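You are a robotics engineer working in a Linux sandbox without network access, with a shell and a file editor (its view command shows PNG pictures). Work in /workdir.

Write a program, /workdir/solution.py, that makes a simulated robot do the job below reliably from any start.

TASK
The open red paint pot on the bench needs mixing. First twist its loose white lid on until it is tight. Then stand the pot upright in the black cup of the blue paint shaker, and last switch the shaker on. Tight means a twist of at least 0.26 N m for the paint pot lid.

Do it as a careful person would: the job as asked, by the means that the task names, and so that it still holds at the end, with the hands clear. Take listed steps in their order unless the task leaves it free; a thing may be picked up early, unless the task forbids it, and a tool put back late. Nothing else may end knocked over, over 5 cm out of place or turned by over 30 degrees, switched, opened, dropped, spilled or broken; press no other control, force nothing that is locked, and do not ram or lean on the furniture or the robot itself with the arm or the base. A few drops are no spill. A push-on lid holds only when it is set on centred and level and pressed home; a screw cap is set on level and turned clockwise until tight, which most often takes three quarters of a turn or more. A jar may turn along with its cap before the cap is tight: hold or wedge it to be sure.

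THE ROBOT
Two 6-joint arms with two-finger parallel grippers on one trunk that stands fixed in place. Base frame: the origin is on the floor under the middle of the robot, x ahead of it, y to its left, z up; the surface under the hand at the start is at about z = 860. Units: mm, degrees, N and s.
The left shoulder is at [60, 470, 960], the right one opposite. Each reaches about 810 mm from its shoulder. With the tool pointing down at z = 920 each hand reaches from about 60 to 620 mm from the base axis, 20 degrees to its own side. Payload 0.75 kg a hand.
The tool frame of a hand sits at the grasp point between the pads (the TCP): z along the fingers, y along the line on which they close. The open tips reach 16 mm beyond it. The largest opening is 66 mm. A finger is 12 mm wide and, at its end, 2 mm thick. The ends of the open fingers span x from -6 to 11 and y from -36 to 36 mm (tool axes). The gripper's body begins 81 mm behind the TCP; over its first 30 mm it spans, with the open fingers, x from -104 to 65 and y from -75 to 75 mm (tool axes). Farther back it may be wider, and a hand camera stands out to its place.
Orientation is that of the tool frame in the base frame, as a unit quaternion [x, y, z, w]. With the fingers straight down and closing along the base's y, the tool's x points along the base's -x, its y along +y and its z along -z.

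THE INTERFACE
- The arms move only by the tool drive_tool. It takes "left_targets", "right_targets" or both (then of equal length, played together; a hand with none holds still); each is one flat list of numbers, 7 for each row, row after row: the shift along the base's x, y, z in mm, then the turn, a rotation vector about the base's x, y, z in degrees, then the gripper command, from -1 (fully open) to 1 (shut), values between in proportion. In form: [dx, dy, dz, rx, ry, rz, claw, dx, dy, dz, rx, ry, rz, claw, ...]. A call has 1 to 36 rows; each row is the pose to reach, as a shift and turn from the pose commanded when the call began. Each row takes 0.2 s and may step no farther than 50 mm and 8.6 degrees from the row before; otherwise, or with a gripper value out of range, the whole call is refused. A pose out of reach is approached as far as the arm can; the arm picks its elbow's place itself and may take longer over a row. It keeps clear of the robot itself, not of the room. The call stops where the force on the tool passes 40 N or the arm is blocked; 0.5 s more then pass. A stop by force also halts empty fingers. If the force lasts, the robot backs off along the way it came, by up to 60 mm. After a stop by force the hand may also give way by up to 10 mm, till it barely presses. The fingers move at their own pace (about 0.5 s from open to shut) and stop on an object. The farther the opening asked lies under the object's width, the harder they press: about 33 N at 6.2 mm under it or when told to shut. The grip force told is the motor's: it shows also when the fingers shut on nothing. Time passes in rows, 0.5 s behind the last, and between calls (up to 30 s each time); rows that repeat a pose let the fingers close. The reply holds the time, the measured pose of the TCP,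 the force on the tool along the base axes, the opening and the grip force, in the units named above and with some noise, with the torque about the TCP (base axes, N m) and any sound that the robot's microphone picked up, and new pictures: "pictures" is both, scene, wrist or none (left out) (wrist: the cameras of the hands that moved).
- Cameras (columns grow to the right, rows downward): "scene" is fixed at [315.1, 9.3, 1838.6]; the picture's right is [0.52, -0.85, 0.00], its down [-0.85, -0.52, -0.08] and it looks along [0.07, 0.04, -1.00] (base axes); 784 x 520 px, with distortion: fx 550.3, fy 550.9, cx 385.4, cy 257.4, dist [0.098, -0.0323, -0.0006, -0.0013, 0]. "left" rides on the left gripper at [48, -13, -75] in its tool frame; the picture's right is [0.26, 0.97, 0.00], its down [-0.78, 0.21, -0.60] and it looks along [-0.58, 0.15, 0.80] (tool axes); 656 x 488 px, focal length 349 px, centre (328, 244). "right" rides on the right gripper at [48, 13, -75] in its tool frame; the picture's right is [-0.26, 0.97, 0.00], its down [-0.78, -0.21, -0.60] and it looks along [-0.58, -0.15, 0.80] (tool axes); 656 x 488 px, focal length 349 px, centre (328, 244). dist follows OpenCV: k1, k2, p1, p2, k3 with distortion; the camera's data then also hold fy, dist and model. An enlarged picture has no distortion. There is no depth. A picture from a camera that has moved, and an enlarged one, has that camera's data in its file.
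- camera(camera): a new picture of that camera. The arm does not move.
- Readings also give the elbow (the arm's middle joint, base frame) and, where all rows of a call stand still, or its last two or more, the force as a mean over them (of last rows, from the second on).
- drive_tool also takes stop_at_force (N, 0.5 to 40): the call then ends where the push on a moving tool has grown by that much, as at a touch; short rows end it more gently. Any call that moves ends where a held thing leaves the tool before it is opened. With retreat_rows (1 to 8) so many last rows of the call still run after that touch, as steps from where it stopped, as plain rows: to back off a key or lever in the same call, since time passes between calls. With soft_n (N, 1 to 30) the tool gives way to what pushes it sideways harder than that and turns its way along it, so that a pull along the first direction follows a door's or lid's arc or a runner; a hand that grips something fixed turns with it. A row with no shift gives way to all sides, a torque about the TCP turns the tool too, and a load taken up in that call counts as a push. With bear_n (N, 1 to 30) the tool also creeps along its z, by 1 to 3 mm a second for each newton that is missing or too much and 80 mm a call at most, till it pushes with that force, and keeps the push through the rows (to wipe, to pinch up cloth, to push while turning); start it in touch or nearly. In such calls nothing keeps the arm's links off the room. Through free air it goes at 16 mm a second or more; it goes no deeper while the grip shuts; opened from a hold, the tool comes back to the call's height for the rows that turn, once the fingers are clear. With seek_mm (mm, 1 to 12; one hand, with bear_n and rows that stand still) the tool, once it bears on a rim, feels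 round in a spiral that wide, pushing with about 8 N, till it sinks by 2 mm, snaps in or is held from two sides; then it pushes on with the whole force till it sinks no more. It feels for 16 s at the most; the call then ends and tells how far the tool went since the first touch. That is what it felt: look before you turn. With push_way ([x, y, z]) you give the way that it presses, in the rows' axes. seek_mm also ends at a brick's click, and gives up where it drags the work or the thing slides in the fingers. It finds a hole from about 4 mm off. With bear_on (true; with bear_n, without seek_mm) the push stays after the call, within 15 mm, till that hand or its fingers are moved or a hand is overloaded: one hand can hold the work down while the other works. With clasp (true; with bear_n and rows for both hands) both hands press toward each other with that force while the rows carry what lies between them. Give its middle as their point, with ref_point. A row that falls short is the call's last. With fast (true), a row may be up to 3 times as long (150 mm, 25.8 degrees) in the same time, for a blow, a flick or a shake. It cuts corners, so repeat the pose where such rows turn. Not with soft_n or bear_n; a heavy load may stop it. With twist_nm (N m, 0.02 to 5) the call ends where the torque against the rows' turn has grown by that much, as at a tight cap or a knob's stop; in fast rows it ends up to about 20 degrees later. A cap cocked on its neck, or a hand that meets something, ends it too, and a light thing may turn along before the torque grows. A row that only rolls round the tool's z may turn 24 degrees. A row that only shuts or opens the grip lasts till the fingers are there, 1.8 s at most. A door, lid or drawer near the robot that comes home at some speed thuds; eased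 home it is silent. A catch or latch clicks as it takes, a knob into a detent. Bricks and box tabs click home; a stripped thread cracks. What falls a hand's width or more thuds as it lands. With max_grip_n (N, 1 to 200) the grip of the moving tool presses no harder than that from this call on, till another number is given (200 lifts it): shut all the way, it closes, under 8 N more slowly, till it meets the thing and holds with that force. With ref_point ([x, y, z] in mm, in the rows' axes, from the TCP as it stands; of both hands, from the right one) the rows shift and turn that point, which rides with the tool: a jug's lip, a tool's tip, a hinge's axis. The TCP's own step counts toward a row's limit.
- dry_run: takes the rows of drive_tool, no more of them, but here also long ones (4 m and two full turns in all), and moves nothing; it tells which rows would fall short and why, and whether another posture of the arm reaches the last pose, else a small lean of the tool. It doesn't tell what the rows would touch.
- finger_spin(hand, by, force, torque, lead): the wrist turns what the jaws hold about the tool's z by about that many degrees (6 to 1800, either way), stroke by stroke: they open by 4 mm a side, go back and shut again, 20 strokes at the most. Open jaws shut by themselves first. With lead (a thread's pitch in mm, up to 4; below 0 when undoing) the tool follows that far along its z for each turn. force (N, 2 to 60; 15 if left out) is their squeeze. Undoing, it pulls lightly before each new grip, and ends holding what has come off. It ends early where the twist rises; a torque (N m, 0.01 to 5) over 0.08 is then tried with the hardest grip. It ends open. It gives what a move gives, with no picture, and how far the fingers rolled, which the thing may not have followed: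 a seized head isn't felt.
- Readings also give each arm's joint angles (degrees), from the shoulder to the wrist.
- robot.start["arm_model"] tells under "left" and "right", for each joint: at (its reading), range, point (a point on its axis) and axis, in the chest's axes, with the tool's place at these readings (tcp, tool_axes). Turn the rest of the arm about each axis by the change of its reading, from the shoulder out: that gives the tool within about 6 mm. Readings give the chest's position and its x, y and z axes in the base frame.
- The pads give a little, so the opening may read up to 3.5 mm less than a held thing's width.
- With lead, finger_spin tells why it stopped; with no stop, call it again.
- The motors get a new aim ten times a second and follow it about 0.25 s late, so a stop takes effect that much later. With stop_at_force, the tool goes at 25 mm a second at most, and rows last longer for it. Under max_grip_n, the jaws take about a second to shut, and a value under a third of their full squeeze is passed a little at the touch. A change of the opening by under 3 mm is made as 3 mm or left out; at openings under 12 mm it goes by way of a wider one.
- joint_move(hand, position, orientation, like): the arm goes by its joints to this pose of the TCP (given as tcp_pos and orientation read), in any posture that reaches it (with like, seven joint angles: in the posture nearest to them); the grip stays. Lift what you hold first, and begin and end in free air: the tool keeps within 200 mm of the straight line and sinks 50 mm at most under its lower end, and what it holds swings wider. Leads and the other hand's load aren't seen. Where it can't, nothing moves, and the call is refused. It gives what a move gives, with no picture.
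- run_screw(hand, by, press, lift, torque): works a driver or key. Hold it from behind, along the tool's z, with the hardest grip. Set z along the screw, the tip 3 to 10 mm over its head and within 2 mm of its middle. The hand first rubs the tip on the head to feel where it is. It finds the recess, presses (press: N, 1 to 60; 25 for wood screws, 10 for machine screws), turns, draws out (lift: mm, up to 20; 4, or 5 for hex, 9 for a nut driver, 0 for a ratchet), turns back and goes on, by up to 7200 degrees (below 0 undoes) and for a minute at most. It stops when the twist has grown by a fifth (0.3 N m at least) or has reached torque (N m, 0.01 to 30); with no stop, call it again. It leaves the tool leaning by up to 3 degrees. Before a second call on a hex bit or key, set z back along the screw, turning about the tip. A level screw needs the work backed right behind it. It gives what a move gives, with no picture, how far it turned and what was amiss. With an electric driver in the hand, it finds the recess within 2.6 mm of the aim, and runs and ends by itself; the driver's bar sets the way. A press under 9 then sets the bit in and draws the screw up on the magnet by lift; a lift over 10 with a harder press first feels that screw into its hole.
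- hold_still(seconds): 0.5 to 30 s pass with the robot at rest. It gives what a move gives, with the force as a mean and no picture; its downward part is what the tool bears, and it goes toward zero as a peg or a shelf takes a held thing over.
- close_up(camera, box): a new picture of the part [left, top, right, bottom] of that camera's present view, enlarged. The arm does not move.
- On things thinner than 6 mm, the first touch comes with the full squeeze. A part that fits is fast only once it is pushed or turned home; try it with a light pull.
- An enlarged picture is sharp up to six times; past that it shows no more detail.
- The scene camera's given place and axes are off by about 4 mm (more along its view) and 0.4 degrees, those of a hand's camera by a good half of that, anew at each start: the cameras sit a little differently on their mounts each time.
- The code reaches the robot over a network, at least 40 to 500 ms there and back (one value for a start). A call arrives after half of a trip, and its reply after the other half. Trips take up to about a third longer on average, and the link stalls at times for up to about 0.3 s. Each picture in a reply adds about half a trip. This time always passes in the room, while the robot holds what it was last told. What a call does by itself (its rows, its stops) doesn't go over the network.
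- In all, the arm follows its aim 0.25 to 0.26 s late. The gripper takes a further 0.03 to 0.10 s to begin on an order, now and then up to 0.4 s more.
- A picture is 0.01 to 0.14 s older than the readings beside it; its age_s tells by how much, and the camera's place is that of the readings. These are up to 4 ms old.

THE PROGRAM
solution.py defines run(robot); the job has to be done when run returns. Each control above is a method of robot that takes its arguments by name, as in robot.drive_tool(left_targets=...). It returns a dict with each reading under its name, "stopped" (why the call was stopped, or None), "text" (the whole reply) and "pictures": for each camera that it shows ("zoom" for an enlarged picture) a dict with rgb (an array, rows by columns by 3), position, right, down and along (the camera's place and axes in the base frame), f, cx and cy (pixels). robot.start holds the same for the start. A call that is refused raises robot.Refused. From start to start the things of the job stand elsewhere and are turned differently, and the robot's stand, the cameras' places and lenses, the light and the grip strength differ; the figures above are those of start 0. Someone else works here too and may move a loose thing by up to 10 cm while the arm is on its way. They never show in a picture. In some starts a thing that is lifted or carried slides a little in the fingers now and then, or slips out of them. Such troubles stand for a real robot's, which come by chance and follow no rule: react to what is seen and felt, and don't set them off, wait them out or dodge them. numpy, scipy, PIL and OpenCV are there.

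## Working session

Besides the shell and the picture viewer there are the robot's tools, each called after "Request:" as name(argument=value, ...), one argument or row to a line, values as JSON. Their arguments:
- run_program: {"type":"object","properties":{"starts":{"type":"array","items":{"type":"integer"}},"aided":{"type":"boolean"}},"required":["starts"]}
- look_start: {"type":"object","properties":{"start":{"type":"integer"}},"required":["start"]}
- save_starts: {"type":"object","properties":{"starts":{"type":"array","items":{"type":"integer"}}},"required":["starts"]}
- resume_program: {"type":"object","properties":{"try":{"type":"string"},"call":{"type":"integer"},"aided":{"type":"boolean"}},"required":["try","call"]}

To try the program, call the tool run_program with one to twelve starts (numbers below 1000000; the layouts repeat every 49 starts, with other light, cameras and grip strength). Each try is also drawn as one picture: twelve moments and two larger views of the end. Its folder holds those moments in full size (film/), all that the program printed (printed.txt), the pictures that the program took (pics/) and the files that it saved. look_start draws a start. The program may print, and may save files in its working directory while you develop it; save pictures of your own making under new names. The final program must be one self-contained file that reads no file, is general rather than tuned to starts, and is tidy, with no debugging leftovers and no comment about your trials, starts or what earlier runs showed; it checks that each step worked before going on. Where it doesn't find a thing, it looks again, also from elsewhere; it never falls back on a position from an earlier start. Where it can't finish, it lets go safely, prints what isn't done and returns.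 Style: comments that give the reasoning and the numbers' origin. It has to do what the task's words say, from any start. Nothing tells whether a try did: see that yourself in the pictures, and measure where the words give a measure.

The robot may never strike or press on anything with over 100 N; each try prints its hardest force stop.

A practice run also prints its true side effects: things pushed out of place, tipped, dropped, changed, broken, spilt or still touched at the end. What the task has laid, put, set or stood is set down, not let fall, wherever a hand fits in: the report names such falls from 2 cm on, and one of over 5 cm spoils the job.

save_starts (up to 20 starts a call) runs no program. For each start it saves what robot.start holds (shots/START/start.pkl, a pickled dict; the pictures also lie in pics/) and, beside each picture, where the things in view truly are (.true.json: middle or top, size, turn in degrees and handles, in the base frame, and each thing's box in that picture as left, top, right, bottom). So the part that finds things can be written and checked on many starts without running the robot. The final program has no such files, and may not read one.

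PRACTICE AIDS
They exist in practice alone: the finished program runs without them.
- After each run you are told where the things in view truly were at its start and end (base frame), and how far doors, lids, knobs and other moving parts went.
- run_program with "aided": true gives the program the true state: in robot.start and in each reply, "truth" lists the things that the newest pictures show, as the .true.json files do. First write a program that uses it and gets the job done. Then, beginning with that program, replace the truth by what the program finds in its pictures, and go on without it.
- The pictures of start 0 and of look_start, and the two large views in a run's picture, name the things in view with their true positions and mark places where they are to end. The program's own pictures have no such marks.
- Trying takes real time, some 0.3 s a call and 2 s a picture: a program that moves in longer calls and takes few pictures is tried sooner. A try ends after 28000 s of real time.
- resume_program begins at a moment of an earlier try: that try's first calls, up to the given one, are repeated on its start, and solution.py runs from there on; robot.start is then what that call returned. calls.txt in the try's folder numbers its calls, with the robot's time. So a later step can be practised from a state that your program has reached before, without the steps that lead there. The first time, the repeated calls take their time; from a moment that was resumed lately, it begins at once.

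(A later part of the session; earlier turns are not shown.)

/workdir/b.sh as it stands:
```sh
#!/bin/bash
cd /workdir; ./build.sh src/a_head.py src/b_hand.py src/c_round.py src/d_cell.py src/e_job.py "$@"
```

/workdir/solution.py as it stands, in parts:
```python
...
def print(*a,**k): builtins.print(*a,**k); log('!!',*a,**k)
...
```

```bash
cd /workdir && cat src/c_round.py src/d_cell.py
```

```text
# --------------------------------------------------------------------------------------------
# Finding things by their outlines
# --------------------------------------------------------------------------------------------

# Sizes in mm, measured in the pictures against the bench.
LID_RADIUS, LID_HEIGHT = 15.0, 13.0
POT_RADIUS, POT_HEIGHT = 16.0, 44.0
MOUTH_RADIUS = 10.2                 # where the red paint meets the white neck
LID_RESTS, LID_SEATED = 46.0, 42.7  # the lid's middle over the pot's foot: just set on, and tight
CUP_FLOOR, CUP_MIDDLE, CUP_RIM = BENCH + 70, BENCH + 77, BENCH + 84
LEVEL = np.eye(3)[:2]


def ring(radius, axis=UP, count=48):
    """A circle round an axis, anticlockwise as seen from its tip."""
    first = unit(np.cross(axis, [0.3, 1.0, 0.1]))
    angles = np.linspace(0, 2 * np.pi, count, endpoint=False)[:, None]
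    return radius * (first * np.cos(angles) + np.cross(axis, first) * np.sin(angles))


def rounded_box(half_x, half_y, corner, count=64):
    """A level rectangle with round corners, anticlockwise."""
    rays = ring(1.0, count=count)
    inner = np.array([half_x - corner, half_y - corner, 0])
    points = rays * (half_x + half_y)
    for _ in range(20):
        points -= rays * (np.linalg.norm(np.maximum(np.abs(points) - inner, 0), axis=1, keepdims=True) - corner)
    return points


CUP_OUTLINE, SHAKER_OUTLINE = rounded_box(23.1, 23.1, 18.6), rounded_box(53, 49, 13)


def outline_steps(picture, image, middles, rim, height, gap, axis=UP):
    """How much higher `image` is inside than outside, all round the outlines of upright prisms."""
    points = np.asarray(middles)[..., None, :] + rim
    along = np.roll(rim, -1, 0) - np.roll(rim, 1, 0)
    # On the side that faces the camera the outline is the lower rim, elsewhere the upper.
    facing = ((picture.position - points) * np.cross(along, axis)).sum(-1, keepdims=True) > 0
    points = points + np.where(facing, -0.5, 0.5) * height * axis
    return picture.edge_steps(image, points, points + 0.1 * along, gap)


def lid_score(picture, middles, gap=2.0):
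    """Near 1 where a colourless drum of the lid's size stands against wood or red paint."""
    steps = outline_steps(picture, picture.grey, middles, ring(LID_RADIUS), LID_HEIGHT, gap)
    return np.tanh(1.5 * gap * steps).mean(-1)


def near_lid_score(picture, middles, gap=2.0, axis=UP, radius=LID_RADIUS):
    """The same for a lid at the fingers, where anything may lie behind it: any edge counts."""
    grey, light = (outline_steps(picture, image, middles, ring(radius, axis), LID_HEIGHT, gap, axis)
                   for image in (picture.grey, picture.light))
    return np.tanh(gap * (1.5 * grey + np.abs(light))).mean(-1)


def mouth_score(picture, middles, gap=2.0):
    """Near 1 where red paint, which a glare may turn pale, shows in the neck of an open pot."""
    edge = np.tanh(2 * gap * outline_steps(picture, picture.red, middles, ring(MOUTH_RADIUS), 0, gap)).mean(-1)
    # Paint is even to 7 %; the red letters of a display are not.
    disc = np.vstack([ring(radius, count=12) for radius in (2.5, 5, 7.5)])
    light = pixels(picture.light, picture.project(np.asarray(middles)[..., None, :] + disc))
    spread = np.median(np.abs(light - np.median(light, -1, keepdims=True)), -1)
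    return edge - 4 * np.maximum(spread - 0.07, 0)


def cup_score(picture, middles, gap=2.0, yaw=0.0):
    """Near 1 where the black cup, a rounded square, stands against the blue shaker."""
    rim = CUP_OUTLINE @ turn([0, 0, yaw]).T
    return np.tanh(-2 * gap * outline_steps(picture, picture.blue, middles, rim, 9.0, gap)).mean(-1)


def foot_score(picture, middles, gap=2.0, axis=UP):
    """Near 1 where the near edge of the pot's foot shows against the cup or the shaker."""
    rim = ring(POT_RADIUS - 0.5, axis)
    near = unit(rim) @ unit(np.cross(np.cross(axis, picture.position - np.reshape(middles, (-1, 3))[0]), axis)) > 0.3
    steps = outline_steps(picture, picture.light, middles, rim, 0, gap, axis)
    return np.tanh(gap * steps[..., near]).mean(-1)


def body_score(picture, feet, gap=2.0):
    """Near 1 where the red pot, seen from the side, shows its foot and its flanks beside the label."""
    side = unit(np.cross(UP, picture.position - np.reshape(feet, (-1, 3)).mean(0)))
    angles = np.radians(np.linspace(-84, 84, 16))[:, None]
    foot = POT_RADIUS * (side * np.sin(angles) + np.cross(side, UP) * np.cos(angles))
    rise = np.append(np.arange(1, 6), np.arange(22, 35, 1.5))[:, None] * UP
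    line = np.vstack([foot[0] + rise[::-1], foot, foot[-1] + rise])
    points = np.asarray(feet)[..., None, :] + line
    paint, light = (picture.edge_steps(image, points, points + 0.1 * np.gradient(line, axis=0), gap)
                    for image in (picture.paint, picture.light))
    return (np.tanh(2 * paint + 0.6 * np.abs(light)) * picture.shows(points)).mean(-1)


def redness(picture, lid):
    """How red the pot under this lid is, on its reddest ring, as its label may cover most of it."""
    rim = ring(POT_RADIUS)
    rim = rim[rim @ unit((picture.position - lid) * [1, 1, 0]) > 0.3 * POT_RADIUS]
    rings = picture.project(lid + rim + np.arange(-42, -6)[:, None, None] * UP)
    return float(np.median(pixels(picture.paint, rings), axis=1).max())


def rate(score, picture, places, gap, **shape):
    """The scores of many places, taken in batches to spare memory."""
    batches = np.array_split(places, len(places) // 1000 + 1)
    return np.concatenate([score(picture, batch, gap, **shape) for batch in batches])


def fit(score, picture, guess, reach, directions=LEVEL, **shape):
    """The best place within `reach` mm of the guess along the given directions, and its score."""
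    step = max(0.8, reach / 30)
    offsets = lattice(*[np.arange(-reach, reach + 0.1, step)] * len(directions)).reshape(-1, len(directions))
    offsets = offsets[np.linalg.norm(offsets @ directions, axis=1) < reach + step]
    best = offsets[rate(score, picture, guess + offsets @ directions, 2.5 * step, **shape).argmax()]
    best = guess + climb(lambda x: score(picture, guess + x @ directions, 1.0, **shape), best, 0.5) @ directions
    return best, float(score(picture, best, **shape))


def fit_in_space(score, picture, guess, reach, **shape):
    """`fit` across the camera's view and, in longer steps, along it.

    Only a thing's size tells its distance, which a shadow can mimic, so a change of that must pay for itself.
    """
    ray = unit(guess - picture.position)
    side = unit(np.cross(ray, picture.axes[1]))

    def net_score(picture, places, gap=2.0):
        return score(picture, places, gap, **shape) - 0.07 * np.abs((places - guess) @ ray) / reach
    return fit(net_score, picture, guess, reach, np.array([side, np.cross(ray, side), 2.5 * ray]))


def scan(score, pictures, z, least):
    """All places on the bench, at the height z, that score at least `least`; the best first."""
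    grid = lattice(np.arange(*WORK_X, 2.0), np.arange(*WORK_Y, 2.0), [z]).reshape(-1, 3)
    found = []
    for picture in pictures:
        places = grid[picture.shows(grid, 25)]
        places = places[pixels(picture.inner_wood, picture.project(places)) == 0]
        # The pot's neck is only 2 mm thick, so what is promising gets a grid twice as fine.
        places = places[rate(score, picture, places, 3.0) > 0.2]
        places = (places[:, None] + lattice([-0.5, 0.5], [-0.5, 0.5], [0]).reshape(-1, 3)).reshape(-1, 3)
        scores = rate(score, picture, places, 3.0)
        while len(scores) and scores.max() > least - 0.15:
            guess = places[scores.argmax()]
            found.append(fit(score, picture, guess, 2))
            scores[np.linalg.norm(places - guess, axis=1) < LID_RADIUS] = -1
    best = []
    for place, value in sorted(found, key=lambda f: -f[1]):
        if value >= least and all(np.linalg.norm(place - other) > LID_RADIUS for other, _ in best):
            best.append((place, value))
    return [place for place, _ in best]


def shaker_yaw(picture, cup):
    """How the shaker is turned, from its blue outline. The cup sits 8 mm behind its middle."""
    def score(x, gap):
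        rim = (SHAKER_OUTLINE - [8, 0, 0]) @ turn([0, 0, x[2]]).T
        middle = [cup[0] + x[0], cup[1] + x[1], BENCH + 33]
        return np.tanh(2 * gap * outline_steps(picture, picture.blue, middle, rim, 38, gap)).mean()
    rough = max(np.arange(-90.0, 90, 2), key=lambda yaw: score([0, 0, yaw], 6))
    return climb(lambda x: score(x, 3), np.array([0, 0, rough]), 1.5)[2]


# --------------------------------------------------------------------------------------------
# The workplace
# --------------------------------------------------------------------------------------------

class Cell:
    """The two hands and the fixed camera."""

    def __init__(self, robot):
        self.robot, self.last = robot, robot.start
        self.clicks = 0
        self.scene = Picture(robot.start["pictures"]["scene"])
        self.left, self.right = Hand(self, "left"), Hand(self, "right")
        for hand in (self.left, self.right):
            hand.find_mount(Picture(robot.start["pictures"][hand.side]))
        self.views, self.map = [], None

    def call(self, name, **arguments):
        try:
            reply = getattr(self.robot, name)(**arguments)
        except self.robot.Refused as refusal:
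            raise Trouble(f"{name} was refused: {refusal}") from refusal
        if "left_tcp_pos" in reply:
            self.last = reply
        self.clicks += "click" in reply["text"]
        return reply

    def close_up(self, point, half_width):
        half = half_width * self.scene.focal[0] / np.linalg.norm(self.scene.position - point) * np.array([1, 0.8])
        middle = self.scene.project(point)
        box = np.clip([middle - half, middle + half], 0, self.scene.size).ravel()
        return Picture(self.call("close_up", camera="scene", box=[int(edge) for edge in box])["pictures"]["zoom"])

    def survey(self):
        """Six close-ups, of about half a millimetre a pixel, that cover the work area."""
        self.views = [self.close_up(np.array([x, y, BENCH]), 210) for x in (370, 600) for y in (-100, 120, 340)]
        self.map = self.map or BenchMap(self.views)

    def clutter(self, points):
        """1 where no close-up shows bare wood under a point, else 0."""
        below = points * [1, 1, 0] + BENCH * UP
        bare = [view.shows(below) * pixels(view.wood.astype(np.float32), view.project(below)) for view in self.views]
        return 1 - np.max(bare, axis=0)
```

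```bash
cd /workdir && cat src/e_job.py
```

```text
# --------------------------------------------------------------------------------------------
# The job
# --------------------------------------------------------------------------------------------

PARK = np.array([250.0, 470, 1160])      # the left hand, out of the fixed camera's way; mirrored for the right
REST = np.array([280.0, -200, 1100])     # the right hand waiting, clear of the left one and the spray booth
LOOKOUT = np.array([300.0, -40, 1100])   # from here the right hand's camera sees the middle of the bench
# Where the two hands meet on the pot (the lid's middle): the lowest place where the right
# gripper, which reaches 104 mm below its fingers when level, clears the things on the bench.
MEETING = np.array([340.0, 140, 1077])
FROM_RIGHT = attitude(80, 0, 180)
PERCH = 32 * UP + 4 * FROM_RIGHT[:, 2]   # the lid from the right TCP, when those fingers are low on the pot
TRAVEL = 1000.0                          # at this height a held pot's foot clears the 70 mm figures
LID_OPENING = 46.0                       # 8 mm of room on each side of the lid
# The lid's middle in the left tool's frame, for the twist and for the cup. The tips stay 4 mm over
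# its lower edge: on the pot's shoulder they would jam, which feels just like a tight lid.
UPRIGHT_SEAT, SLANTED_SEAT = np.array([0, 0, 13.5]), np.array([0, 0, 8.5])
# The wrist's reading includes its friction, which is measured and taken off. The aim lies well
# over the 0.26 N m that the task asks for, and under the 0.4 N m at which the pads slip.
TWIST_AIM, TWIST_ENOUGH = 0.33, 0.28
PADDLE = np.array([-84.0, -28, -51.5])   # the switch's paddle at TOUCH, from the cup, in the shaker's axes


class Job:
    """The left hand handles the lid and the switch; the right holds the pot against the twist."""

    def __init__(self, robot):
        self.cell = Cell(robot)
        self.left, self.right = self.cell.left, self.cell.right
        self.seat = self.up = None       # the held lid's middle and axis, in the left tool's frame
        self.perch = PERCH               # the lid's middle from the right TCP, while that holds the pot
        self.radius = LID_RADIUS         # the lid's radius as the left camera sees it
        self.width = 2 * LID_RADIUS - 1.5    # and its width as the left fingers feel it; the pads give
        self.home = None                 # where the lid lay and the hand's axes there: a free spot
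        self.cup = self.yaw = None
        self.misses = 0                  # how often the lid has stopped on the pot's rim
        self.tight = self.stood = False

    # ---- looking

    def park(self):
        left = self.left
        if left.position[2] < TRAVEL + 20:       # up and a little inward, as the arm may be stretched
            inward = unit(left.arm.shoulder[:2] - left.position[:2])
            left.move(np.append(left.position[:2] + 25 * inward, TRAVEL + 30))
        if self.cell.map:
            left.wind(0)
        else:
            self.right.move(PARK * [1, -1, 1], attitude(0))
        left.move(PARK, attitude(0))

    def survey(self):
        self.park()
        self.cell.survey()

    def search(self, score, z, least, order=list):
        """Yields where a thing may be: as the fixed camera sees it, then as the left hand does from three places."""
        yield from order(scan(score, self.cell.views, z, least))
        for y in (340, 170, 10) if self.left.upright else ():
            self.left.move(np.array([280, y, TRAVEL + 60]), attitude(0))
            yield from order(scan(score, [self.left.look()], z, least + 0.15))      # more look-alikes from here

    def open_pot(self):
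        return next(self.search(mouth_score, BENCH + POT_HEIGHT, 0.75), None)

    def find_lid(self, height):
        """The loose lid, or the one on the red pot, by the height of its middle.

        From above, the lids of the other pots look the same. The hand's camera tells them apart.
        """
        left = self.left
        left.opening = LID_OPENING
        for guess in self.search(lid_score, BENCH + height, 0.6, lambda found: sorted(found, key=left.arm.distance)):
            if self.cell.clutter(guess + ring(32)).mean() > 0.6:      # no bare wood round it: part of a machine
                continue
            axes = attitude(left.arm.heading(guess))
            short = max(0, left.arm.distance(guess) - 500)      # an upright hand reaches 560 mm up here
            left.move(np.append(guess[:2], TRAVEL) + short * axes[:, 0], axes)
            picture = left.look()
            place, score = fit(lid_score, picture, guess, 10)
            if score > 0.75 and (height < LID_HEIGHT or redness(picture, place) > 0.14):
                return place
        raise Trouble("the lid isn't to be seen")

    def find_shaker(self):
        cup = next(self.search(cup_score, CUP_MIDDLE, 0.5), None)
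        if cup is None:
            raise Trouble("the shaker's cup isn't to be seen")
        picture = self.cell.close_up(cup, 130)
        self.yaw = shaker_yaw(picture, cup)
        self.cup = fit(cup_score, picture, cup, 3, yaw=self.yaw)[0]

    def lid_in_cup(self):
        """Where the fixed camera sees the white lid of a pot that stands in the cup, or None."""
        top = np.append(self.cup[:2], CUP_FLOOR + LID_SEATED + LID_HEIGHT / 2)
        picture = self.cell.close_up(top, 90)
        points = top + lattice(*[np.arange(-28, 28.1, 0.5)] * 2, [0])[:, :, 0]
        # In its weakest colour the lid is over three times as bright as the cup, the shaker and the bench.
        weakest = picture.rgb.min(-1)
        white = points[picture.drape(weakest, points) > 2.2 * np.median(weakest)]
        if len(white) * 0.5 ** 2 < 0.7 * np.pi * LID_RADIUS ** 2:
            return None
        # The label and the pot's play put the patch up to 8 mm aside, and a running shaker as much again.
        return white.mean(0) if np.linalg.norm(white.mean(0) - top) < (18 if self.stood else 10) else None

    def running(self):
        """A running shaker swings its cup by 3 mm each way; at rest the lid's place is steady to 0.1 mm."""
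        places = []
        for _ in range(8):
            places += [place for place in [self.lid_in_cup()] if place is not None]
            if len(places) > 1 and np.ptp(places, axis=0).max() > 1.5:
                return True
        return False

    def fit_lid(self, picture, guess, reach, axis):
        """The lid near the left fingers; the guess if it doesn't show well."""
        middle, score = fit_in_space(near_lid_score, picture, guess, reach, axis=axis, radius=self.radius)
        return middle if score > 0.6 else guess

    def see_lid(self, picture):
        """Measures the lid between the left fingers afresh, as it may slide. Gives the picture back."""
        left = self.left
        if not left.holding:
            raise Trouble("the lid slipped out of the fingers")
        self.seat = left.axes.T @ (self.fit_lid(picture, self.lid, 5, left.axes @ self.up) - left.position)
        return picture

    @property
    def lid(self):
        return self.left.position + self.left.axes @ self.seat

    # ---- the left hand with the lid

    def lean_for(self, *places):
        """How far the fingers must lean outward to work at these places."""
        beyond = max(self.left.arm.distance(place) for place in places) - 545    # upright, the arm ends at 587
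        if beyond > 130:
            raise Trouble("the lid or the pot is out of reach")
        return 0.0 if beyond < 0 else min(12 + 0.3 * beyond, 30)      # past 30 the camera gets too low

    def carry(self, lid, axes, **options):
        self.left.move(lid - axes @ self.seat, axes, **options)

    def lift(self, z, speed=20.0):
        self.left.move(self.left.position + (z - self.lid[2]) * UP, speed=speed)

    def unwind(self):
        """Gives an upright wrist room to turn either way."""
        if self.left.upright:
            self.left.wind(0)

    def pick(self, place, lean):
        """Takes a level lid by its side, with the fingers turned away from whatever stands near."""
        left = self.left
        on_bench = place[2] < BENCH + LID_HEIGHT
        # Leaning pads meet the lid farther along x. On the bench the tips go down to its lower edge.
        seat = UPRIGHT_SEAT - 4 * on_bench * UP + np.sin(np.radians(lean)) * np.array([10, 0, 4])
        hull = np.array([[x, side * (LID_OPENING / 2 + 2 + 0.6 * back + room), TIP - back]
                         for x in (-12, -4, 4, 12) for side in (-1, 1) for back in range(0, 60, 6) for room in (0, 5)])

        def crowding(offset):
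            axes = attitude(left.arm.heading(place) + offset, 90 - lean)
            return self.cell.clutter(place + (hull - seat) @ axes.T).mean() + abs(offset) / 2000
        offset = min(np.arange(-90, 91, 10) * (0.4 if lean else 1), key=crowding)
        axes = attitude(left.arm.heading(place) + offset, 90 - lean)
        for back in (45, 0):
            left.hover(seat + back * UP, place, axes, 20)
            place, score = fit(lid_score, left.look(), place, 8)
            if score < 0.7:
                raise Trouble("the lid has been moved")
        beyond = 7 * on_bench
        height = left.sink(seat, place - beyond * UP) - beyond
        if abs(height) > 5.5:
            raise Trouble("the fingers don't get down round the lid")
        if on_bench and lean < 20:       # a camera that looks flatter would magnify the touch's error
            left.touched(BENCH)
        self.seat, self.up = seat, left.axes.T @ UP
        self.home = self.home or (place, axes)
        left.grip(0)
        if not 26 < left.width < 32:     # the pads give, so 30 mm may read up to 3.5 mm less (task sheet)
            raise Trouble("the fingers didn't close on the lid")
        if on_bench:
            self.width = left.width
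        # Blur and shading shift an edge a little. While the lid's height is still known, learn
        # its seeming radius, from which its distance is told later.
        picture = left.look()
        place = fit(near_lid_score, picture, place, 4)[0]
        *shift, self.radius = climb(lambda x: near_lid_score(picture, place + x[:2] @ LEVEL, 1.0, radius=x[2]),
                                    np.array([0, 0, LID_RADIUS]), 0.3)
        self.seat = left.axes.T @ (place + shift @ LEVEL - left.position)

    def see_mouth(self, mouth, axes):
        """Holds the lid where the camera sees the pot's mouth past it; gives the mouth, or None."""
        self.carry(mouth - axes @ [12, 0, 51], axes)
        mouth, score = fit(mouth_score, self.see_lid(self.left.look()), mouth, 12)
        return mouth if score > 0.6 else None

    def start_thread(self, mouth, axes):
        """Sets the lid on the pot and gives it its first turn; tells whether it went over the neck."""
        left = self.left
        rest = mouth + (LID_RESTS - POT_HEIGHT) * UP
        left.hover(self.seat, rest, axes, 12)
        self.see_lid(left.look())
        # The neck takes the lid within 1.4 mm. A lid that misses stops on the rim, 4.5 mm too high.
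        seated = -3 < left.sink(self.seat, rest - 6 * UP, across=0.55) - 6 < 2.2
        if seated:
            # Only a press of some 7 N keeps the light pot from turning along on the bench.
            left.swing(2.2)
            if left.upright:
                left.roll(150, step=12)
            else:
                left.drive([np.append(np.zeros(3), -7 * row * UP @ left.tilt) for row in range(1, 11)],
                           ref_point=(left.read_pose[1] @ self.seat).tolist())
            left.swing(-2.2)
        self.lift(rest[2] + 30, speed=6)
        return seated

    def cap(self, mouth):
        """Ends with the pot hanging from its lid in the left hand."""
        left = self.left
        place = self.find_lid(LID_HEIGHT / 2)
        lean = self.lean_for(place, mouth)
        self.pick(place, lean)
        self.lift(TRAVEL - 40)
        for _ in range(5):
            # Upright, the wrist starts where it has 160 degrees to go and the gripper's long side
            # sweeps round on the robot's side. Leaning, the whole hand swings about the pot.
            axes = attitude(left.arm.heading(mouth) + (35 if lean else -15), 90 - lean)
            mouth = self.see_mouth(mouth, axes)
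            if mouth is None:
                self.survey()
                mouth = self.open_pot()
                if mouth is None or self.lean_for(mouth) > lean:
                    break
            # One camera tells distance least well, so after a miss aim a little nearer, then farther.
            elif not self.start_thread(mouth + (0, 1.2, -1.2)[self.misses % 3] * axes[:, 0] * [1, 1, 0], axes):
                self.misses += 1
            elif self.see_mouth(mouth, left.axes) is None:      # the pot has come along
                return
            else:
                self.unwind()
        raise Trouble("the lid didn't go on the pot")

    # ---- both hands

    def ready_right(self):
        """Brings the right hand level, into the posture from which it reaches the meeting place."""
        right = self.right
        if right.upright:
            # Once level, its camera sees little of the bench, so it learns its error beforehand.
            right.move(LOOKOUT, attitude(0))
            right.look()
            right.move(PARK * [1, -1, 1], attitude(0))
            # By the arm's model, this is the posture that gets from REST to the pot within its joints' ranges.
            self.cell.call("joint_move", hand="right", position=REST.tolist(), like=[22, -21, 0, 144, 108, 64, 53],
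                           orientation=Rotation.from_matrix(FROM_RIGHT).as_quat().tolist())
            right.aim = FROM_RIGHT
            right.foresee(right.joints)

    def to_meeting(self):
        left = self.left
        if self.lid[2] < TRAVEL:
            self.lift(TRAVEL)
        self.unwind()
        # Turn about the vertical only, till the fingers close along 55 degrees, across the left arm's line.
        side = np.degrees(np.arctan2(left.axes[1, 1], left.axes[0, 1]))
        self.carry(MEETING, righted(turn([0, 0, (55 - side + 90) % 180 - 90]) @ left.axes, self.up))
        self.see_lid(left.look())

    def hold_body(self):
        """The right hand takes the pot low on its body, well under the left one's fingers."""
        right = self.right
        along, right.opening = FROM_RIGHT[:, 2], OPEN
        foot = self.lid - (LID_RESTS + LID_SEATED) / 2 * UP
        grasp = self.lid - PERCH
        # The bench gives the hand's tilt, and the pot itself the way to it.
        for away in (20 * UP - 120 * along, -60 * along):
            right.settle(grasp + away, FROM_RIGHT, across=3, height=4)
            seen, score = fit_in_space(body_score, right.look(), foot, 30)
            if score > 0.55:
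                right.shift = right.shift + foot - seen
        if score < 0.55 and not right.located:
            raise Trouble("the right hand's camera doesn't find the pot")
        right.settle(grasp, FROM_RIGHT, speed=15)
        right.grip(0)
        self.perch = self.lid - right.position
        if not 27 < right.width < 34:
            raise Trouble("the right hand didn't get the pot")

    def release_body(self):
        right = self.right
        right.grip(OPEN)
        right.move(right.position - 80 * FROM_RIGHT[:, 2], speed=20)
        right.move(REST, FROM_RIGHT)

    def open_over_lid(self, wrist):
        """The left hand lets go of the pot, which the right one holds, and winds its last joint."""
        left, right = self.left, self.right
        if not right.holding:
            raise Trouble("the pot slipped out of the right hand")
        left.grip(LID_OPENING)
        over = right.position + self.perch + 35 * UP
        left.move(np.append(left.position[:2], over[2]), speed=15)
        if not left.upright:
            left.move(over, righted(left.axes, UP, -UP))
        left.wind(wrist)

    def regrip(self, axes, seat, leeway=1.0):
        """Takes the lid anew. The pot is 2 mm wider, so the fingers' opening tells if they are too low."""
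        left, right = self.left, self.right
        for attempt in range(4):
            # The camera sees little of the bench here; only the lid's place from the hand matters.
            for height, reach in ((35, 24), (14, 6))[attempt > 0:]:      # a new posture shifts it by up to 20 mm
                left.hover(seat, right.position + self.perch, axes, height)
                self.perch = self.fit_lid(left.glance(), right.position + self.perch, reach, UP) - right.position
            if left.sink(seat, right.position + self.perch + attempt * UP, across=0.7) < 3:
                self.seat, self.up = left.axes.T @ (right.position + self.perch - left.position), left.axes.T @ UP
                left.grip(0)
                if abs(left.width - self.width) < leeway:
                    return
                left.grip(LID_OPENING)
            left.move(left.position + 14 * UP, speed=15)
        raise Trouble("the left hand didn't get the lid")

    def tighten(self):
        """Turns the lid till it resists hard, and then does so at once under a fresh grip too.

        A wrist that has drifted off the lid's axis also meets resistance; a fresh grip ends that.
        """
        left = self.left
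        for _ in range(6):
            self.open_over_lid(56)       # from this reading the wrist has 210 degrees to go
            twists = []
            for _ in range(3):           # open fingers feel only the wrist's own friction
                left.roll(2, rest=2)
                twists.append(left.twist)
            friction = np.clip(np.mean(twists), 0.03, 0.1)
            self.regrip(attitude(0), UPRIGHT_SEAT)       # across the right fingers, so the pot can't swivel
            twists = []
            while left.joints[6] > -160 and max(twists, default=0) < TWIST_AIM and left.width > self.width - 2:
                # Once it seats, the twist grows by 0.02 N m a degree.
                left.roll(12 if len(twists) > 3 and twists[-1] < 0.13 else 4, rest=3)
                twists.append(left.twist - friction)
                if len(twists) > 3 and min(twists[-4:]) > TWIST_ENOUGH - 0.05 and twists[-1] < twists[-4] + 0.03:
                    break                # no longer rising: the pads slip, or the hand is off the axis
            # A tight lid resists within the first two steps, which only wind up the soft wrist.
            if max(twists[:2], default=0) > 0.2 and max(twists[:5]) > TWIST_ENOUGH:
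                self.tight = True
                return
        raise Trouble("the lid didn't get tight")

    # ---- the shaker

    def stand_in_cup(self):
        left = self.left
        for _ in range(4):
            # Only nearly level fingers reach the cup; 12 degrees off the arm's line the wrist is in range.
            axes = righted(attitude(left.arm.heading(self.cup) + 12, 30, 180), self.up)
            over = (CUP_FLOOR - CUP_MIDDLE + LID_SEATED + 45) * UP
            # From 100 mm short of it the cup shows beyond the lid, half of its outline against blue.
            self.carry(self.cup + over - 100 * unit(axes[:, 2] * [1, 1, 0]), axes)
            cup, score = fit(cup_score, left.look(), self.cup, 15, yaw=self.yaw)
            if score < 0.3:
                self.carry(MEETING, axes)
                self.cell.survey()
                self.find_shaker()
                continue
            axes = righted(axes, self.up)
            self.carry(cup + over, axes)
            left.hover(self.seat - LID_SEATED * self.up, np.append(cup[:2], CUP_FLOOR), axes, 26)
            # The pot has 3 mm of room and may hang askew: steer by its foot and the cup's near edge as seen.
            picture, axis = self.see_lid(left.glance()), left.axes @ self.up
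            seen, score = fit(cup_score, picture, cup, 5, yaw=self.yaw)
            floor = np.append((seen if score > 0.18 else cup)[:2], CUP_FLOOR)
            seen, score = fit(foot_score, picture, self.lid - LID_SEATED * axis, 5, axis=axis)
            foot = left.axes.T @ ((seen if score > 0.6 else self.lid - LID_SEATED * axis) - left.position)
            # Pressing the cup down would start the motor, so stop just over its floor.
            if left.sink(foot, floor + 4.5 * UP, across=0.8) < 3.5:
                left.grip(50)
                left.move(left.position - 60 * left.axes[:, 2], speed=15)
                return
            self.lift(CUP_RIM + LID_SEATED + 30, speed=8)
        raise Trouble("the pot didn't go into the cup")

    def pot_into_cup(self):
        self.ready_right()
        mouth = self.open_pot()
        if mouth is not None:
            self.tight = False
            self.cap(mouth)
        else:
            place = self.find_lid(LID_SEATED + 1.5)
            self.pick(place, self.lean_for(place))
        self.to_meeting()
        self.hold_body()
        self.tighten()
        # An upright hand doesn't reach the cup, so take the lid again at a slant, with the camera on top.
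        self.open_over_lid(-140)
        self.regrip(attitude(-35, 30, 180), SLANTED_SEAT)
        self.release_body()
        self.stand_in_cup()

    def switch_on(self):
        """Pinches the paddle by its sides and lifts it from TOUCH to RUN."""
        left = self.left
        frame = turn([0, 0, self.yaw])
        paddle = self.cup + frame @ PADDLE
        # The steepest fingers that reach with the elbow still bent keep the camera over the pots.
        for pitch in range(66, 45, -3):
            along = attitude(left.arm.heading(paddle) + 15, pitch)[:, 2]
            across = unit(frame[:, 1] - along * (along @ frame[:, 1]))
            axes = np.stack([np.cross(across, along), across, along], 1)
            grasp = paddle - axes @ [4, 0, 8]
            joints, miss = left.solve(grasp, axes, np.array([45.0, 45, 0, 60, 0, 50, 45]))
            if miss < 1 and joints[3] > 42:
                break
        left.opening = 34
        left.move(grasp - 70 * along + 70 * UP, axes)
        for back in (70, 25):
            left.settle(grasp - back * along, axes, across=2.5, height=3)
            left.look()
        left.settle(grasp, axes, speed=10)
        left.grip(0, max_grip_n=10)      # lightly, so that the 12 mm paddle can turn between the pads
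        pinched, clicks, start = 7 < left.width < 17, self.cell.clicks, left.position[2]
        # The paddle's whole travel is 15 mm, but the stretched arm gives by several mm a newton.
        try:
            for _ in range(10):
                if not pinched or self.cell.clicks > clicks or left.position[2] > start + 14:
                    break
                left.drive([np.append(share * 6 * UP, np.zeros(3)) for share in (0.5, 1, 1)])
        finally:
            left.grip(34, max_grip_n=200)
            left.move(left.position - 60 * along, speed=15)

    # ---- the whole

    def free_hands(self):
        """After a failed step: sets down whatever is held, where the lid lay, and opens both hands."""
        left, right = self.left, self.right
        if left.holding and not right.holding and left.axes[2, 0] > 0.7:     # so slanted, it can't get down
            self.to_meeting()
            self.hold_body()
        if right.holding:
            self.open_over_lid(50)
            self.regrip(attitude(0), UPRIGHT_SEAT, leeway=5)
        if not right.upright and right.position[1] > REST[1] + 60:
            self.release_body()
        if left.holding:
            place, axes = self.home
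            self.lift(max(self.lid[2], TRAVEL - 20))
            self.unwind()
            axes = righted(axes, self.up)
            self.carry(np.append(place[:2], TRAVEL - 20), axes)
            left.look()
            # The pot may or may not hang under the lid: feel for the bench from over its height.
            left.hover(self.seat, place, axes, LID_RESTS)
            left.sink(self.seat, place, across=3)
        if left.opening == 0:
            left.grip(LID_OPENING, max_grip_n=200)

    def advance(self):
        """Looks at the bench and does the next thing that is wanting; tells whether all is done."""
        self.free_hands()
        self.survey()
        self.find_shaker()
        self.stood = self.tight and self.lid_in_cup() is not None
        if not self.stood:
            self.pot_into_cup()
        elif self.running():
            return True
        else:
            self.switch_on()
        return False


def run(robot):
    job = Job(robot)
    for _ in range(12):      # three rounds do the job when nothing goes wrong
        try:
            if job.advance():
                print("Done: the lid is tight, the pot stands in the cup and the shaker runs.")
                return
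        except Trouble as trouble:
            print(f"Trouble: {trouble}.")
        if job.misses >= 10:      # the lid doesn't fit as it lies, and more tries would put the open pot at risk
            break
    try:
        job.free_hands()
        job.park()
    except Trouble as trouble:
        print(f"Trouble: {trouble}.")
    steps = (("tightening the lid", job.tight), ("standing the pot in the cup", job.stood), ("switching on", False))
    print("Not done:", ", ".join(step for step, done in steps if not done))
```

```bash
cd /workdir && ./b.sh && wc -l solution.py && python3 -m pyflakes solution.py 2>/dev/null; grep -nE "open\(|imwrite|truth|pickle|savez|DEBUG|debug" solution.py; python3 -c "import ast,sys;ast.parse(open('solution.py').read());print('ok')"; awk 'length>120' solution.py | wc -l; cp solution.py solution_final_candidate.py; md5sum solution.py
```

```text
1254 solution.py
ok
0
8465a84e7e5bd9dbbde4e5692f341c65  solution.py
```

Request:
run_program(
  starts=[300,301,302,303,304,305,306,307,308,309,310,311],
)

```text
start 300: the program ran to its end; ended at 324 s after 235 calls; force stops 0; side effects: none; picture: runs/049_start300/film.png
truly, at the start (base frame, mm): paint pot middle [327.0, 215.0, 882.0], turned -146.0 degrees; paint shaker cup seat top [608.0, -20.0, 930.0], turned -90.0 degrees; paint shaker mode switch middle [530.0, -48.0, 887.0], turned to -0.0 degrees (shut 0.0, open 40.0); paint pot lid middle [365.0, 13.0, 903.0], turned -60.0 degrees; unpainted owl figure middle [380.0, 250.0, 894.0], turned -90.0 degrees; paint pot middle [365.0, 13.0, 882.0], turned -60.0 degrees; unpainted cat figure middle [350.0, -170.0, 892.0], turned -80.0 degrees; paint pot lid middle [430.0, 103.0, 903.0], turned -85.0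 degrees; paint pot middle [430.0, 103.0, 882.0], turned -85.0 degrees; paint pot lid middle [450.0, 150.0, 866.0], turned 180.0 degrees; plinth middle [370.0, 400.0, 871.0], turned -90.0 degrees; ultrasonic cleaner start key middle [546.0, 145.0, 902.0], slid to -0.0 (shut 0.0, open 3.0); paint shaker cup middle [608.0, -20.0, 933.0], slid to -0.0 (shut 0.0, open 4.0); plinth middle [370.0, 480.0, 871.0], turned -90.0 degrees; paint shaker middle [600.0, -20.0, 890.0], turned -90.0 degrees; bench drill quill middle [580.0, 470.0, 1027.0], slid to 0.0 (shut 0.0, open 56.0)
truly, at the end (base frame, mm): paint pot middle [609.0, -20.0, 952.0], turned 32.0 degrees; paint shaker cup seat top [607.0, -23.0, 930.0], turned -91.0 degrees; paint shaker mode switch middle [528.0, -46.0, 899.0], turned to 39.9 degrees (shut 0.0, open 40.0); unpainted cat figure middle [350.0, -170.0, 892.0], turned -80.0 degrees; bench drill power switch middle [535.0, 470.0, 1094.0], turned to -0.0 degrees (shut 0.0, open 40.0); bench drill feed lever middle [551.0, 414.0, 1182.0], turned to -0.0 degrees (shut 0.0, open 60.0); paint pot lid middle [365.0, 13.0, 903.0], turned -60.0 degrees; paint pot middle [365.0, 13.0, 882.0], turned -60.0 degrees; plinth middle [370.0, 480.0, 871.0], turned -90.0 degrees; plinth middle [370.0, 400.0, 871.0], turned -90.0 degrees; filament spool middle [380.0, 635.0, 883.0], turned -40.0 degrees; bench drill quill middle [580.0, 470.0, 1027.0], slid to 0.0 (shut 0.0, open 56.0); unpainted owl figure middle [380.0, 250.0, 894.0], turned -90.0 degrees; bench drill chuck middle [580.0, 470.0, 992.0], turned to -0.0 degrees (shut 0.0, open 360.0); paint pot lid middle [430.0, 103.0, 903.0], turned -85.0 degrees; paint pot lid middle [609.0, -20.0, 973.0], turned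 111.0 degrees
truly, parts that move: paint shaker mode switch turns from 0 (shut) to 40 (open) degrees: -0 at the start, -0 to 40 on the way, 39.9 at the end; ultrasonic cleaner start key slides from 0 (shut) to 3 (open) mm: -0 at the start, -0 to -0 on the way, -0 at the end; paint shaker cup slides from 0 (shut) to 4 (open) mm: -0 at the start, -0 to 0.1 on the way, 0.1 at the end; bench drill quill slides from 0 (shut) to 56 (open) mm: 0 at the start, 0 to 0 on the way, 0 at the end; bench drill chuck turns from 0 (shut) to 360 (open) degrees: -0 at the start, -0 to -0 on the way, -0 at the end; spray booth turntable turns from 0 (shut) to 360 (open) degrees: 0 at the start, 0 to 0 on the way, 0 at the end; paint shaker shaft slides from -3 (shut) to 3 (open) mm: 0 at the start, -2.9 to 2.7 on the way, 2.7 at the end; bench drill bit slides from 0 (shut) to 14 (open) mm: -0 at the start, -0 to -0 on the way, -0 at the end
Done: the lid is tight, the pot stands in the cup and the shaker runs.

start 301: the program ran to its end; ended at 348 s after 223 calls; force stops 0; side effects: none; picture: runs/049_start301/film.png
truly, at the start (base frame, mm): paint pot middle [381.0, 144.0, 882.0], turned -100.0 degrees; paint shaker cup seat top [608.0, 30.0, 930.0], turned -90.0 degrees; paint shaker mode switch middle [530.0, 2.0, 887.0], turned to -0.0 degrees (shut 0.0, open 40.0); unpainted owl figure middle [380.0, 300.0, 894.0], turned -90.0 degrees; unpainted cat figure middle [350.0, -120.0, 892.0], turned -80.0 degrees; paint pot lid middle [365.0, 58.0, 903.0], turned -60.0 degrees; paint pot lid middle [430.0, 148.0, 903.0], turned -85.0 degrees; paint pot middle [365.0, 58.0, 882.0], turned -60.0 degrees; paint pot lid middle [450.0, 200.0, 866.0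], turned 180.0 degrees; bench drill feed lever middle [551.0, 464.0, 1182.0], turned to -0.0 degrees (shut 0.0, open 60.0); paint pot middle [430.0, 148.0, 882.0], turned -85.0 degrees; plinth middle [370.0, 450.0, 871.0], turned -90.0 degrees; ultrasonic cleaner start key middle [546.0, 195.0, 902.0], slid to -0.0 (shut 0.0, open 3.0); bench drill power switch middle [535.0, 520.0, 1094.0], turned to -0.0 degrees (shut 0.0, open 40.0); bench drill quill middle [580.0, 520.0, 1027.0], slid to 0.0 (shut 0.0, open 56.0); plinth middle [370.0, 530.0, 871.0], turned -90.0 degrees
truly, at the end (base frame, mm): paint pot middle [607.0, 30.0, 952.0], turned 67.0 degrees; paint shaker cup seat top [608.0, 28.0, 930.0], turned -90.0 degrees; paint shaker mode switch middle [529.0, 2.0, 899.0], turned to 39.9 degrees (shut 0.0, open 40.0); unpainted cat figure middle [350.0, -120.0, 892.0], turned -80.0 degrees; bench drill feed lever middle [551.0, 464.0, 1182.0], turned to -0.0 degrees (shut 0.0, open 60.0); bench drill power switch middle [535.0, 520.0, 1094.0], turned to -0.0 degrees (shut 0.0, open 40.0); plinth middle [370.0, 450.0, 871.0], turned -90.0 degrees; plinth middle [370.0, 530.0, 871.0], turned -90.0 degrees; paint pot lid middle [365.0, 58.0, 903.0], turned -60.0 degrees; unpainted owl figure middle [380.0, 300.0, 894.0], turned -90.0 degrees; paint pot middle [365.0, 58.0, 882.0], turned -60.0 degrees; bench drill quill middle [580.0, 520.0, 1027.0], slid to 0.0 (shut 0.0, open 56.0); bench drill chuck middle [580.0, 520.0, 992.0], turned to -0.0 degrees (shut 0.0, open 360.0); filament spool middle [380.0, 685.0, 883.0], turned -40.0 degrees; spray booth fan switch middle [435.0, -495.0, 896.0], turned to -0.0 degrees (shut 0.0, open 40.0); paint pot lid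 middle [607.0, 30.0, 973.0], turned 95.0 degrees
truly, parts that move: paint shaker mode switch turns from 0 (shut) to 40 (open) degrees: -0 at the start, -0 to 40 on the way, 39.9 at the end; bench drill feed lever turns from 0 (shut) to 60 (open) degrees: -0 at the start, -0 to -0 on the way, -0 at the end; ultrasonic cleaner start key slides from 0 (shut) to 3 (open) mm: -0 at the start, -0 to -0 on the way, -0 at the end; bench drill power switch turns from 0 (shut) to 40 (open) degrees: -0 at the start, -0 to -0 on the way, -0 at the end; bench drill quill slides from 0 (shut) to 56 (open) mm: 0 at the start, 0 to 0 on the way, 0 at the end; spray booth fan switch turns from 0 (shut) to 40 (open) degrees: -0 at the start, -0 to -0 on the way, -0 at the end; bench drill chuck turns from 0 (shut) to 360 (open) degrees: -0 at the start, -0 to -0 on the way, -0 at the end; bench drill bit slides from 0 (shut) to 14 (open) mm: -0 at the start, -0 to -0 on the way, -0 at the end
Done: the lid is tight, the pot stands in the cup and the shaker runs.

start 302: the program ran to its end; ended at 378 s after 261 calls; force stops 0; side effects: none; picture: runs/049_start302/film.png
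truly, at the start (base frame, mm): paint pot middle [324.0, 164.0, 882.0], turned 24.0 degrees; paint shaker cup seat top [608.0, 30.0, 930.0], turned -90.0 degrees; paint shaker mode switch middle [530.0, 2.0, 887.0], turned to -0.0 degrees (shut 0.0, open 40.0); unpainted owl figure middle [380.0, 300.0, 894.0], turned -90.0 degrees; spray booth fan switch middle [435.0, -495.0, 896.0], turned to -0.0 degrees (shut 0.0, open 40.0); sponge middle [350.0, -580.0, 876.0]; paint pot lid middle [430.0, 142.0, 903.0], turned -85.0 degrees; paint pot lid middle [365.0, 52.0, 903.0], turned -60.0 degrees; paint pot middle [430.0, 142.0, 882.0], turned -85.0 degrees; paint pot lid middle [450.0, 200.0, 866.0], turned 180.0 degrees; paint pot middle [365.0, 52.0, 882.0], turned -60.0 degrees; bench drill feed lever middle [551.0, 464.0, 1182.0], turned to -0.0 degrees (shut 0.0, open 60.0); plinth middle [370.0, 450.0, 871.0], turned -90.0 degrees; ultrasonic cleaner start key middle [546.0, 195.0, 902.0], slid to -0.0 (shut 0.0, open 3.0); sanding block middle [540.0, -630.0, 874.0], turned -10.0 degrees; spray booth turntable middle [560.0, -311.0, 880.0], turned to 0.0 degrees (shut 0.0, open 360.0)
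truly, at the end (base frame, mm): paint pot middle [606.0, 26.0, 952.0], turned -150.0 degrees; paint shaker cup seat top [608.0, 28.0, 930.0], turned -91.0 degrees; paint shaker mode switch middle [529.0, 3.0, 899.0], turned to 39.9 degrees (shut 0.0, open 40.0); unpainted cat figure middle [350.0, -120.0, 892.0], turned -80.0 degrees; bench drill feed lever middle [551.0, 464.0, 1182.0], turned to -0.0 degrees (shut 0.0, open 60.0); bench drill power switch middle [535.0, 520.0, 1094.0], turned to -0.0 degrees (shut 0.0, open 40.0); plinth middle [370.0, 450.0, 871.0], turned -90.0 degrees; plinth middle [370.0, 530.0, 871.0], turned -90.0 degrees; paint pot lid middle [365.0, 52.0, 903.0], turned -60.0 degrees; unpainted owl figure middle [380.0, 300.0, 894.0], turned -90.0 degrees; paint pot middle [365.0, 52.0, 882.0], turned -60.0 degrees; bench drill quill middle [580.0, 520.0, 1027.0], slid to 0.0 (shut 0.0, open 56.0); bench drill chuck middle [580.0, 520.0, 992.0], turned to -0.0 degrees (shut 0.0, open 360.0); filament spool middle [380.0, 685.0, 883.0], turned -40.0 degrees; spray booth fan switch middle [435.0, -495.0, 896.0], turned to -0.0 degrees (shut 0.0, open 40.0); bench drill middle [620.0, 520.0, 1010.0], turned -90.0 degrees
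truly, parts that move: paint shaker mode switch turns from 0 (shut) to 40 (open) degrees: -0 at the start, -0 to 40 on the way, 39.9 at the end; spray booth fan switch turns from 0 (shut) to 40 (open) degrees: -0 at the start, -0 to -0 on the way, -0 at the end; bench drill feed lever turns from 0 (shut) to 60 (open) degrees: -0 at the start, -0 to -0 on the way, -0 at the end; ultrasonic cleaner start key slides from 0 (shut) to 3 (open) mm: -0 at the start, -0 to -0 on the way, -0 at the end; spray booth turntable turns from 0 (shut) to 360 (open) degrees: 0 at the start, 0 to 0 on the way, 0 at the end; paint shaker cup slides from 0 (shut) to 4 (open) mm: -0 at the start, -0 to 0.1 on the way, 0 at the end; bench drill quill slides from 0 (shut) to 56 (open) mm: 0 at the start, 0 to 0 on the way, 0 at the end; bench drill chuck turns from 0 (shut) to 360 (open) degrees: -0 at the start, -0 to -0 on the way, -0 at the end
Done: the lid is tight, the pot stands in the cup and the shaker runs.

start 303: the program ran to its end; ended at 359 s after 236 calls; force stops 0; side effects: none; picture: runs/049_start303/film.png
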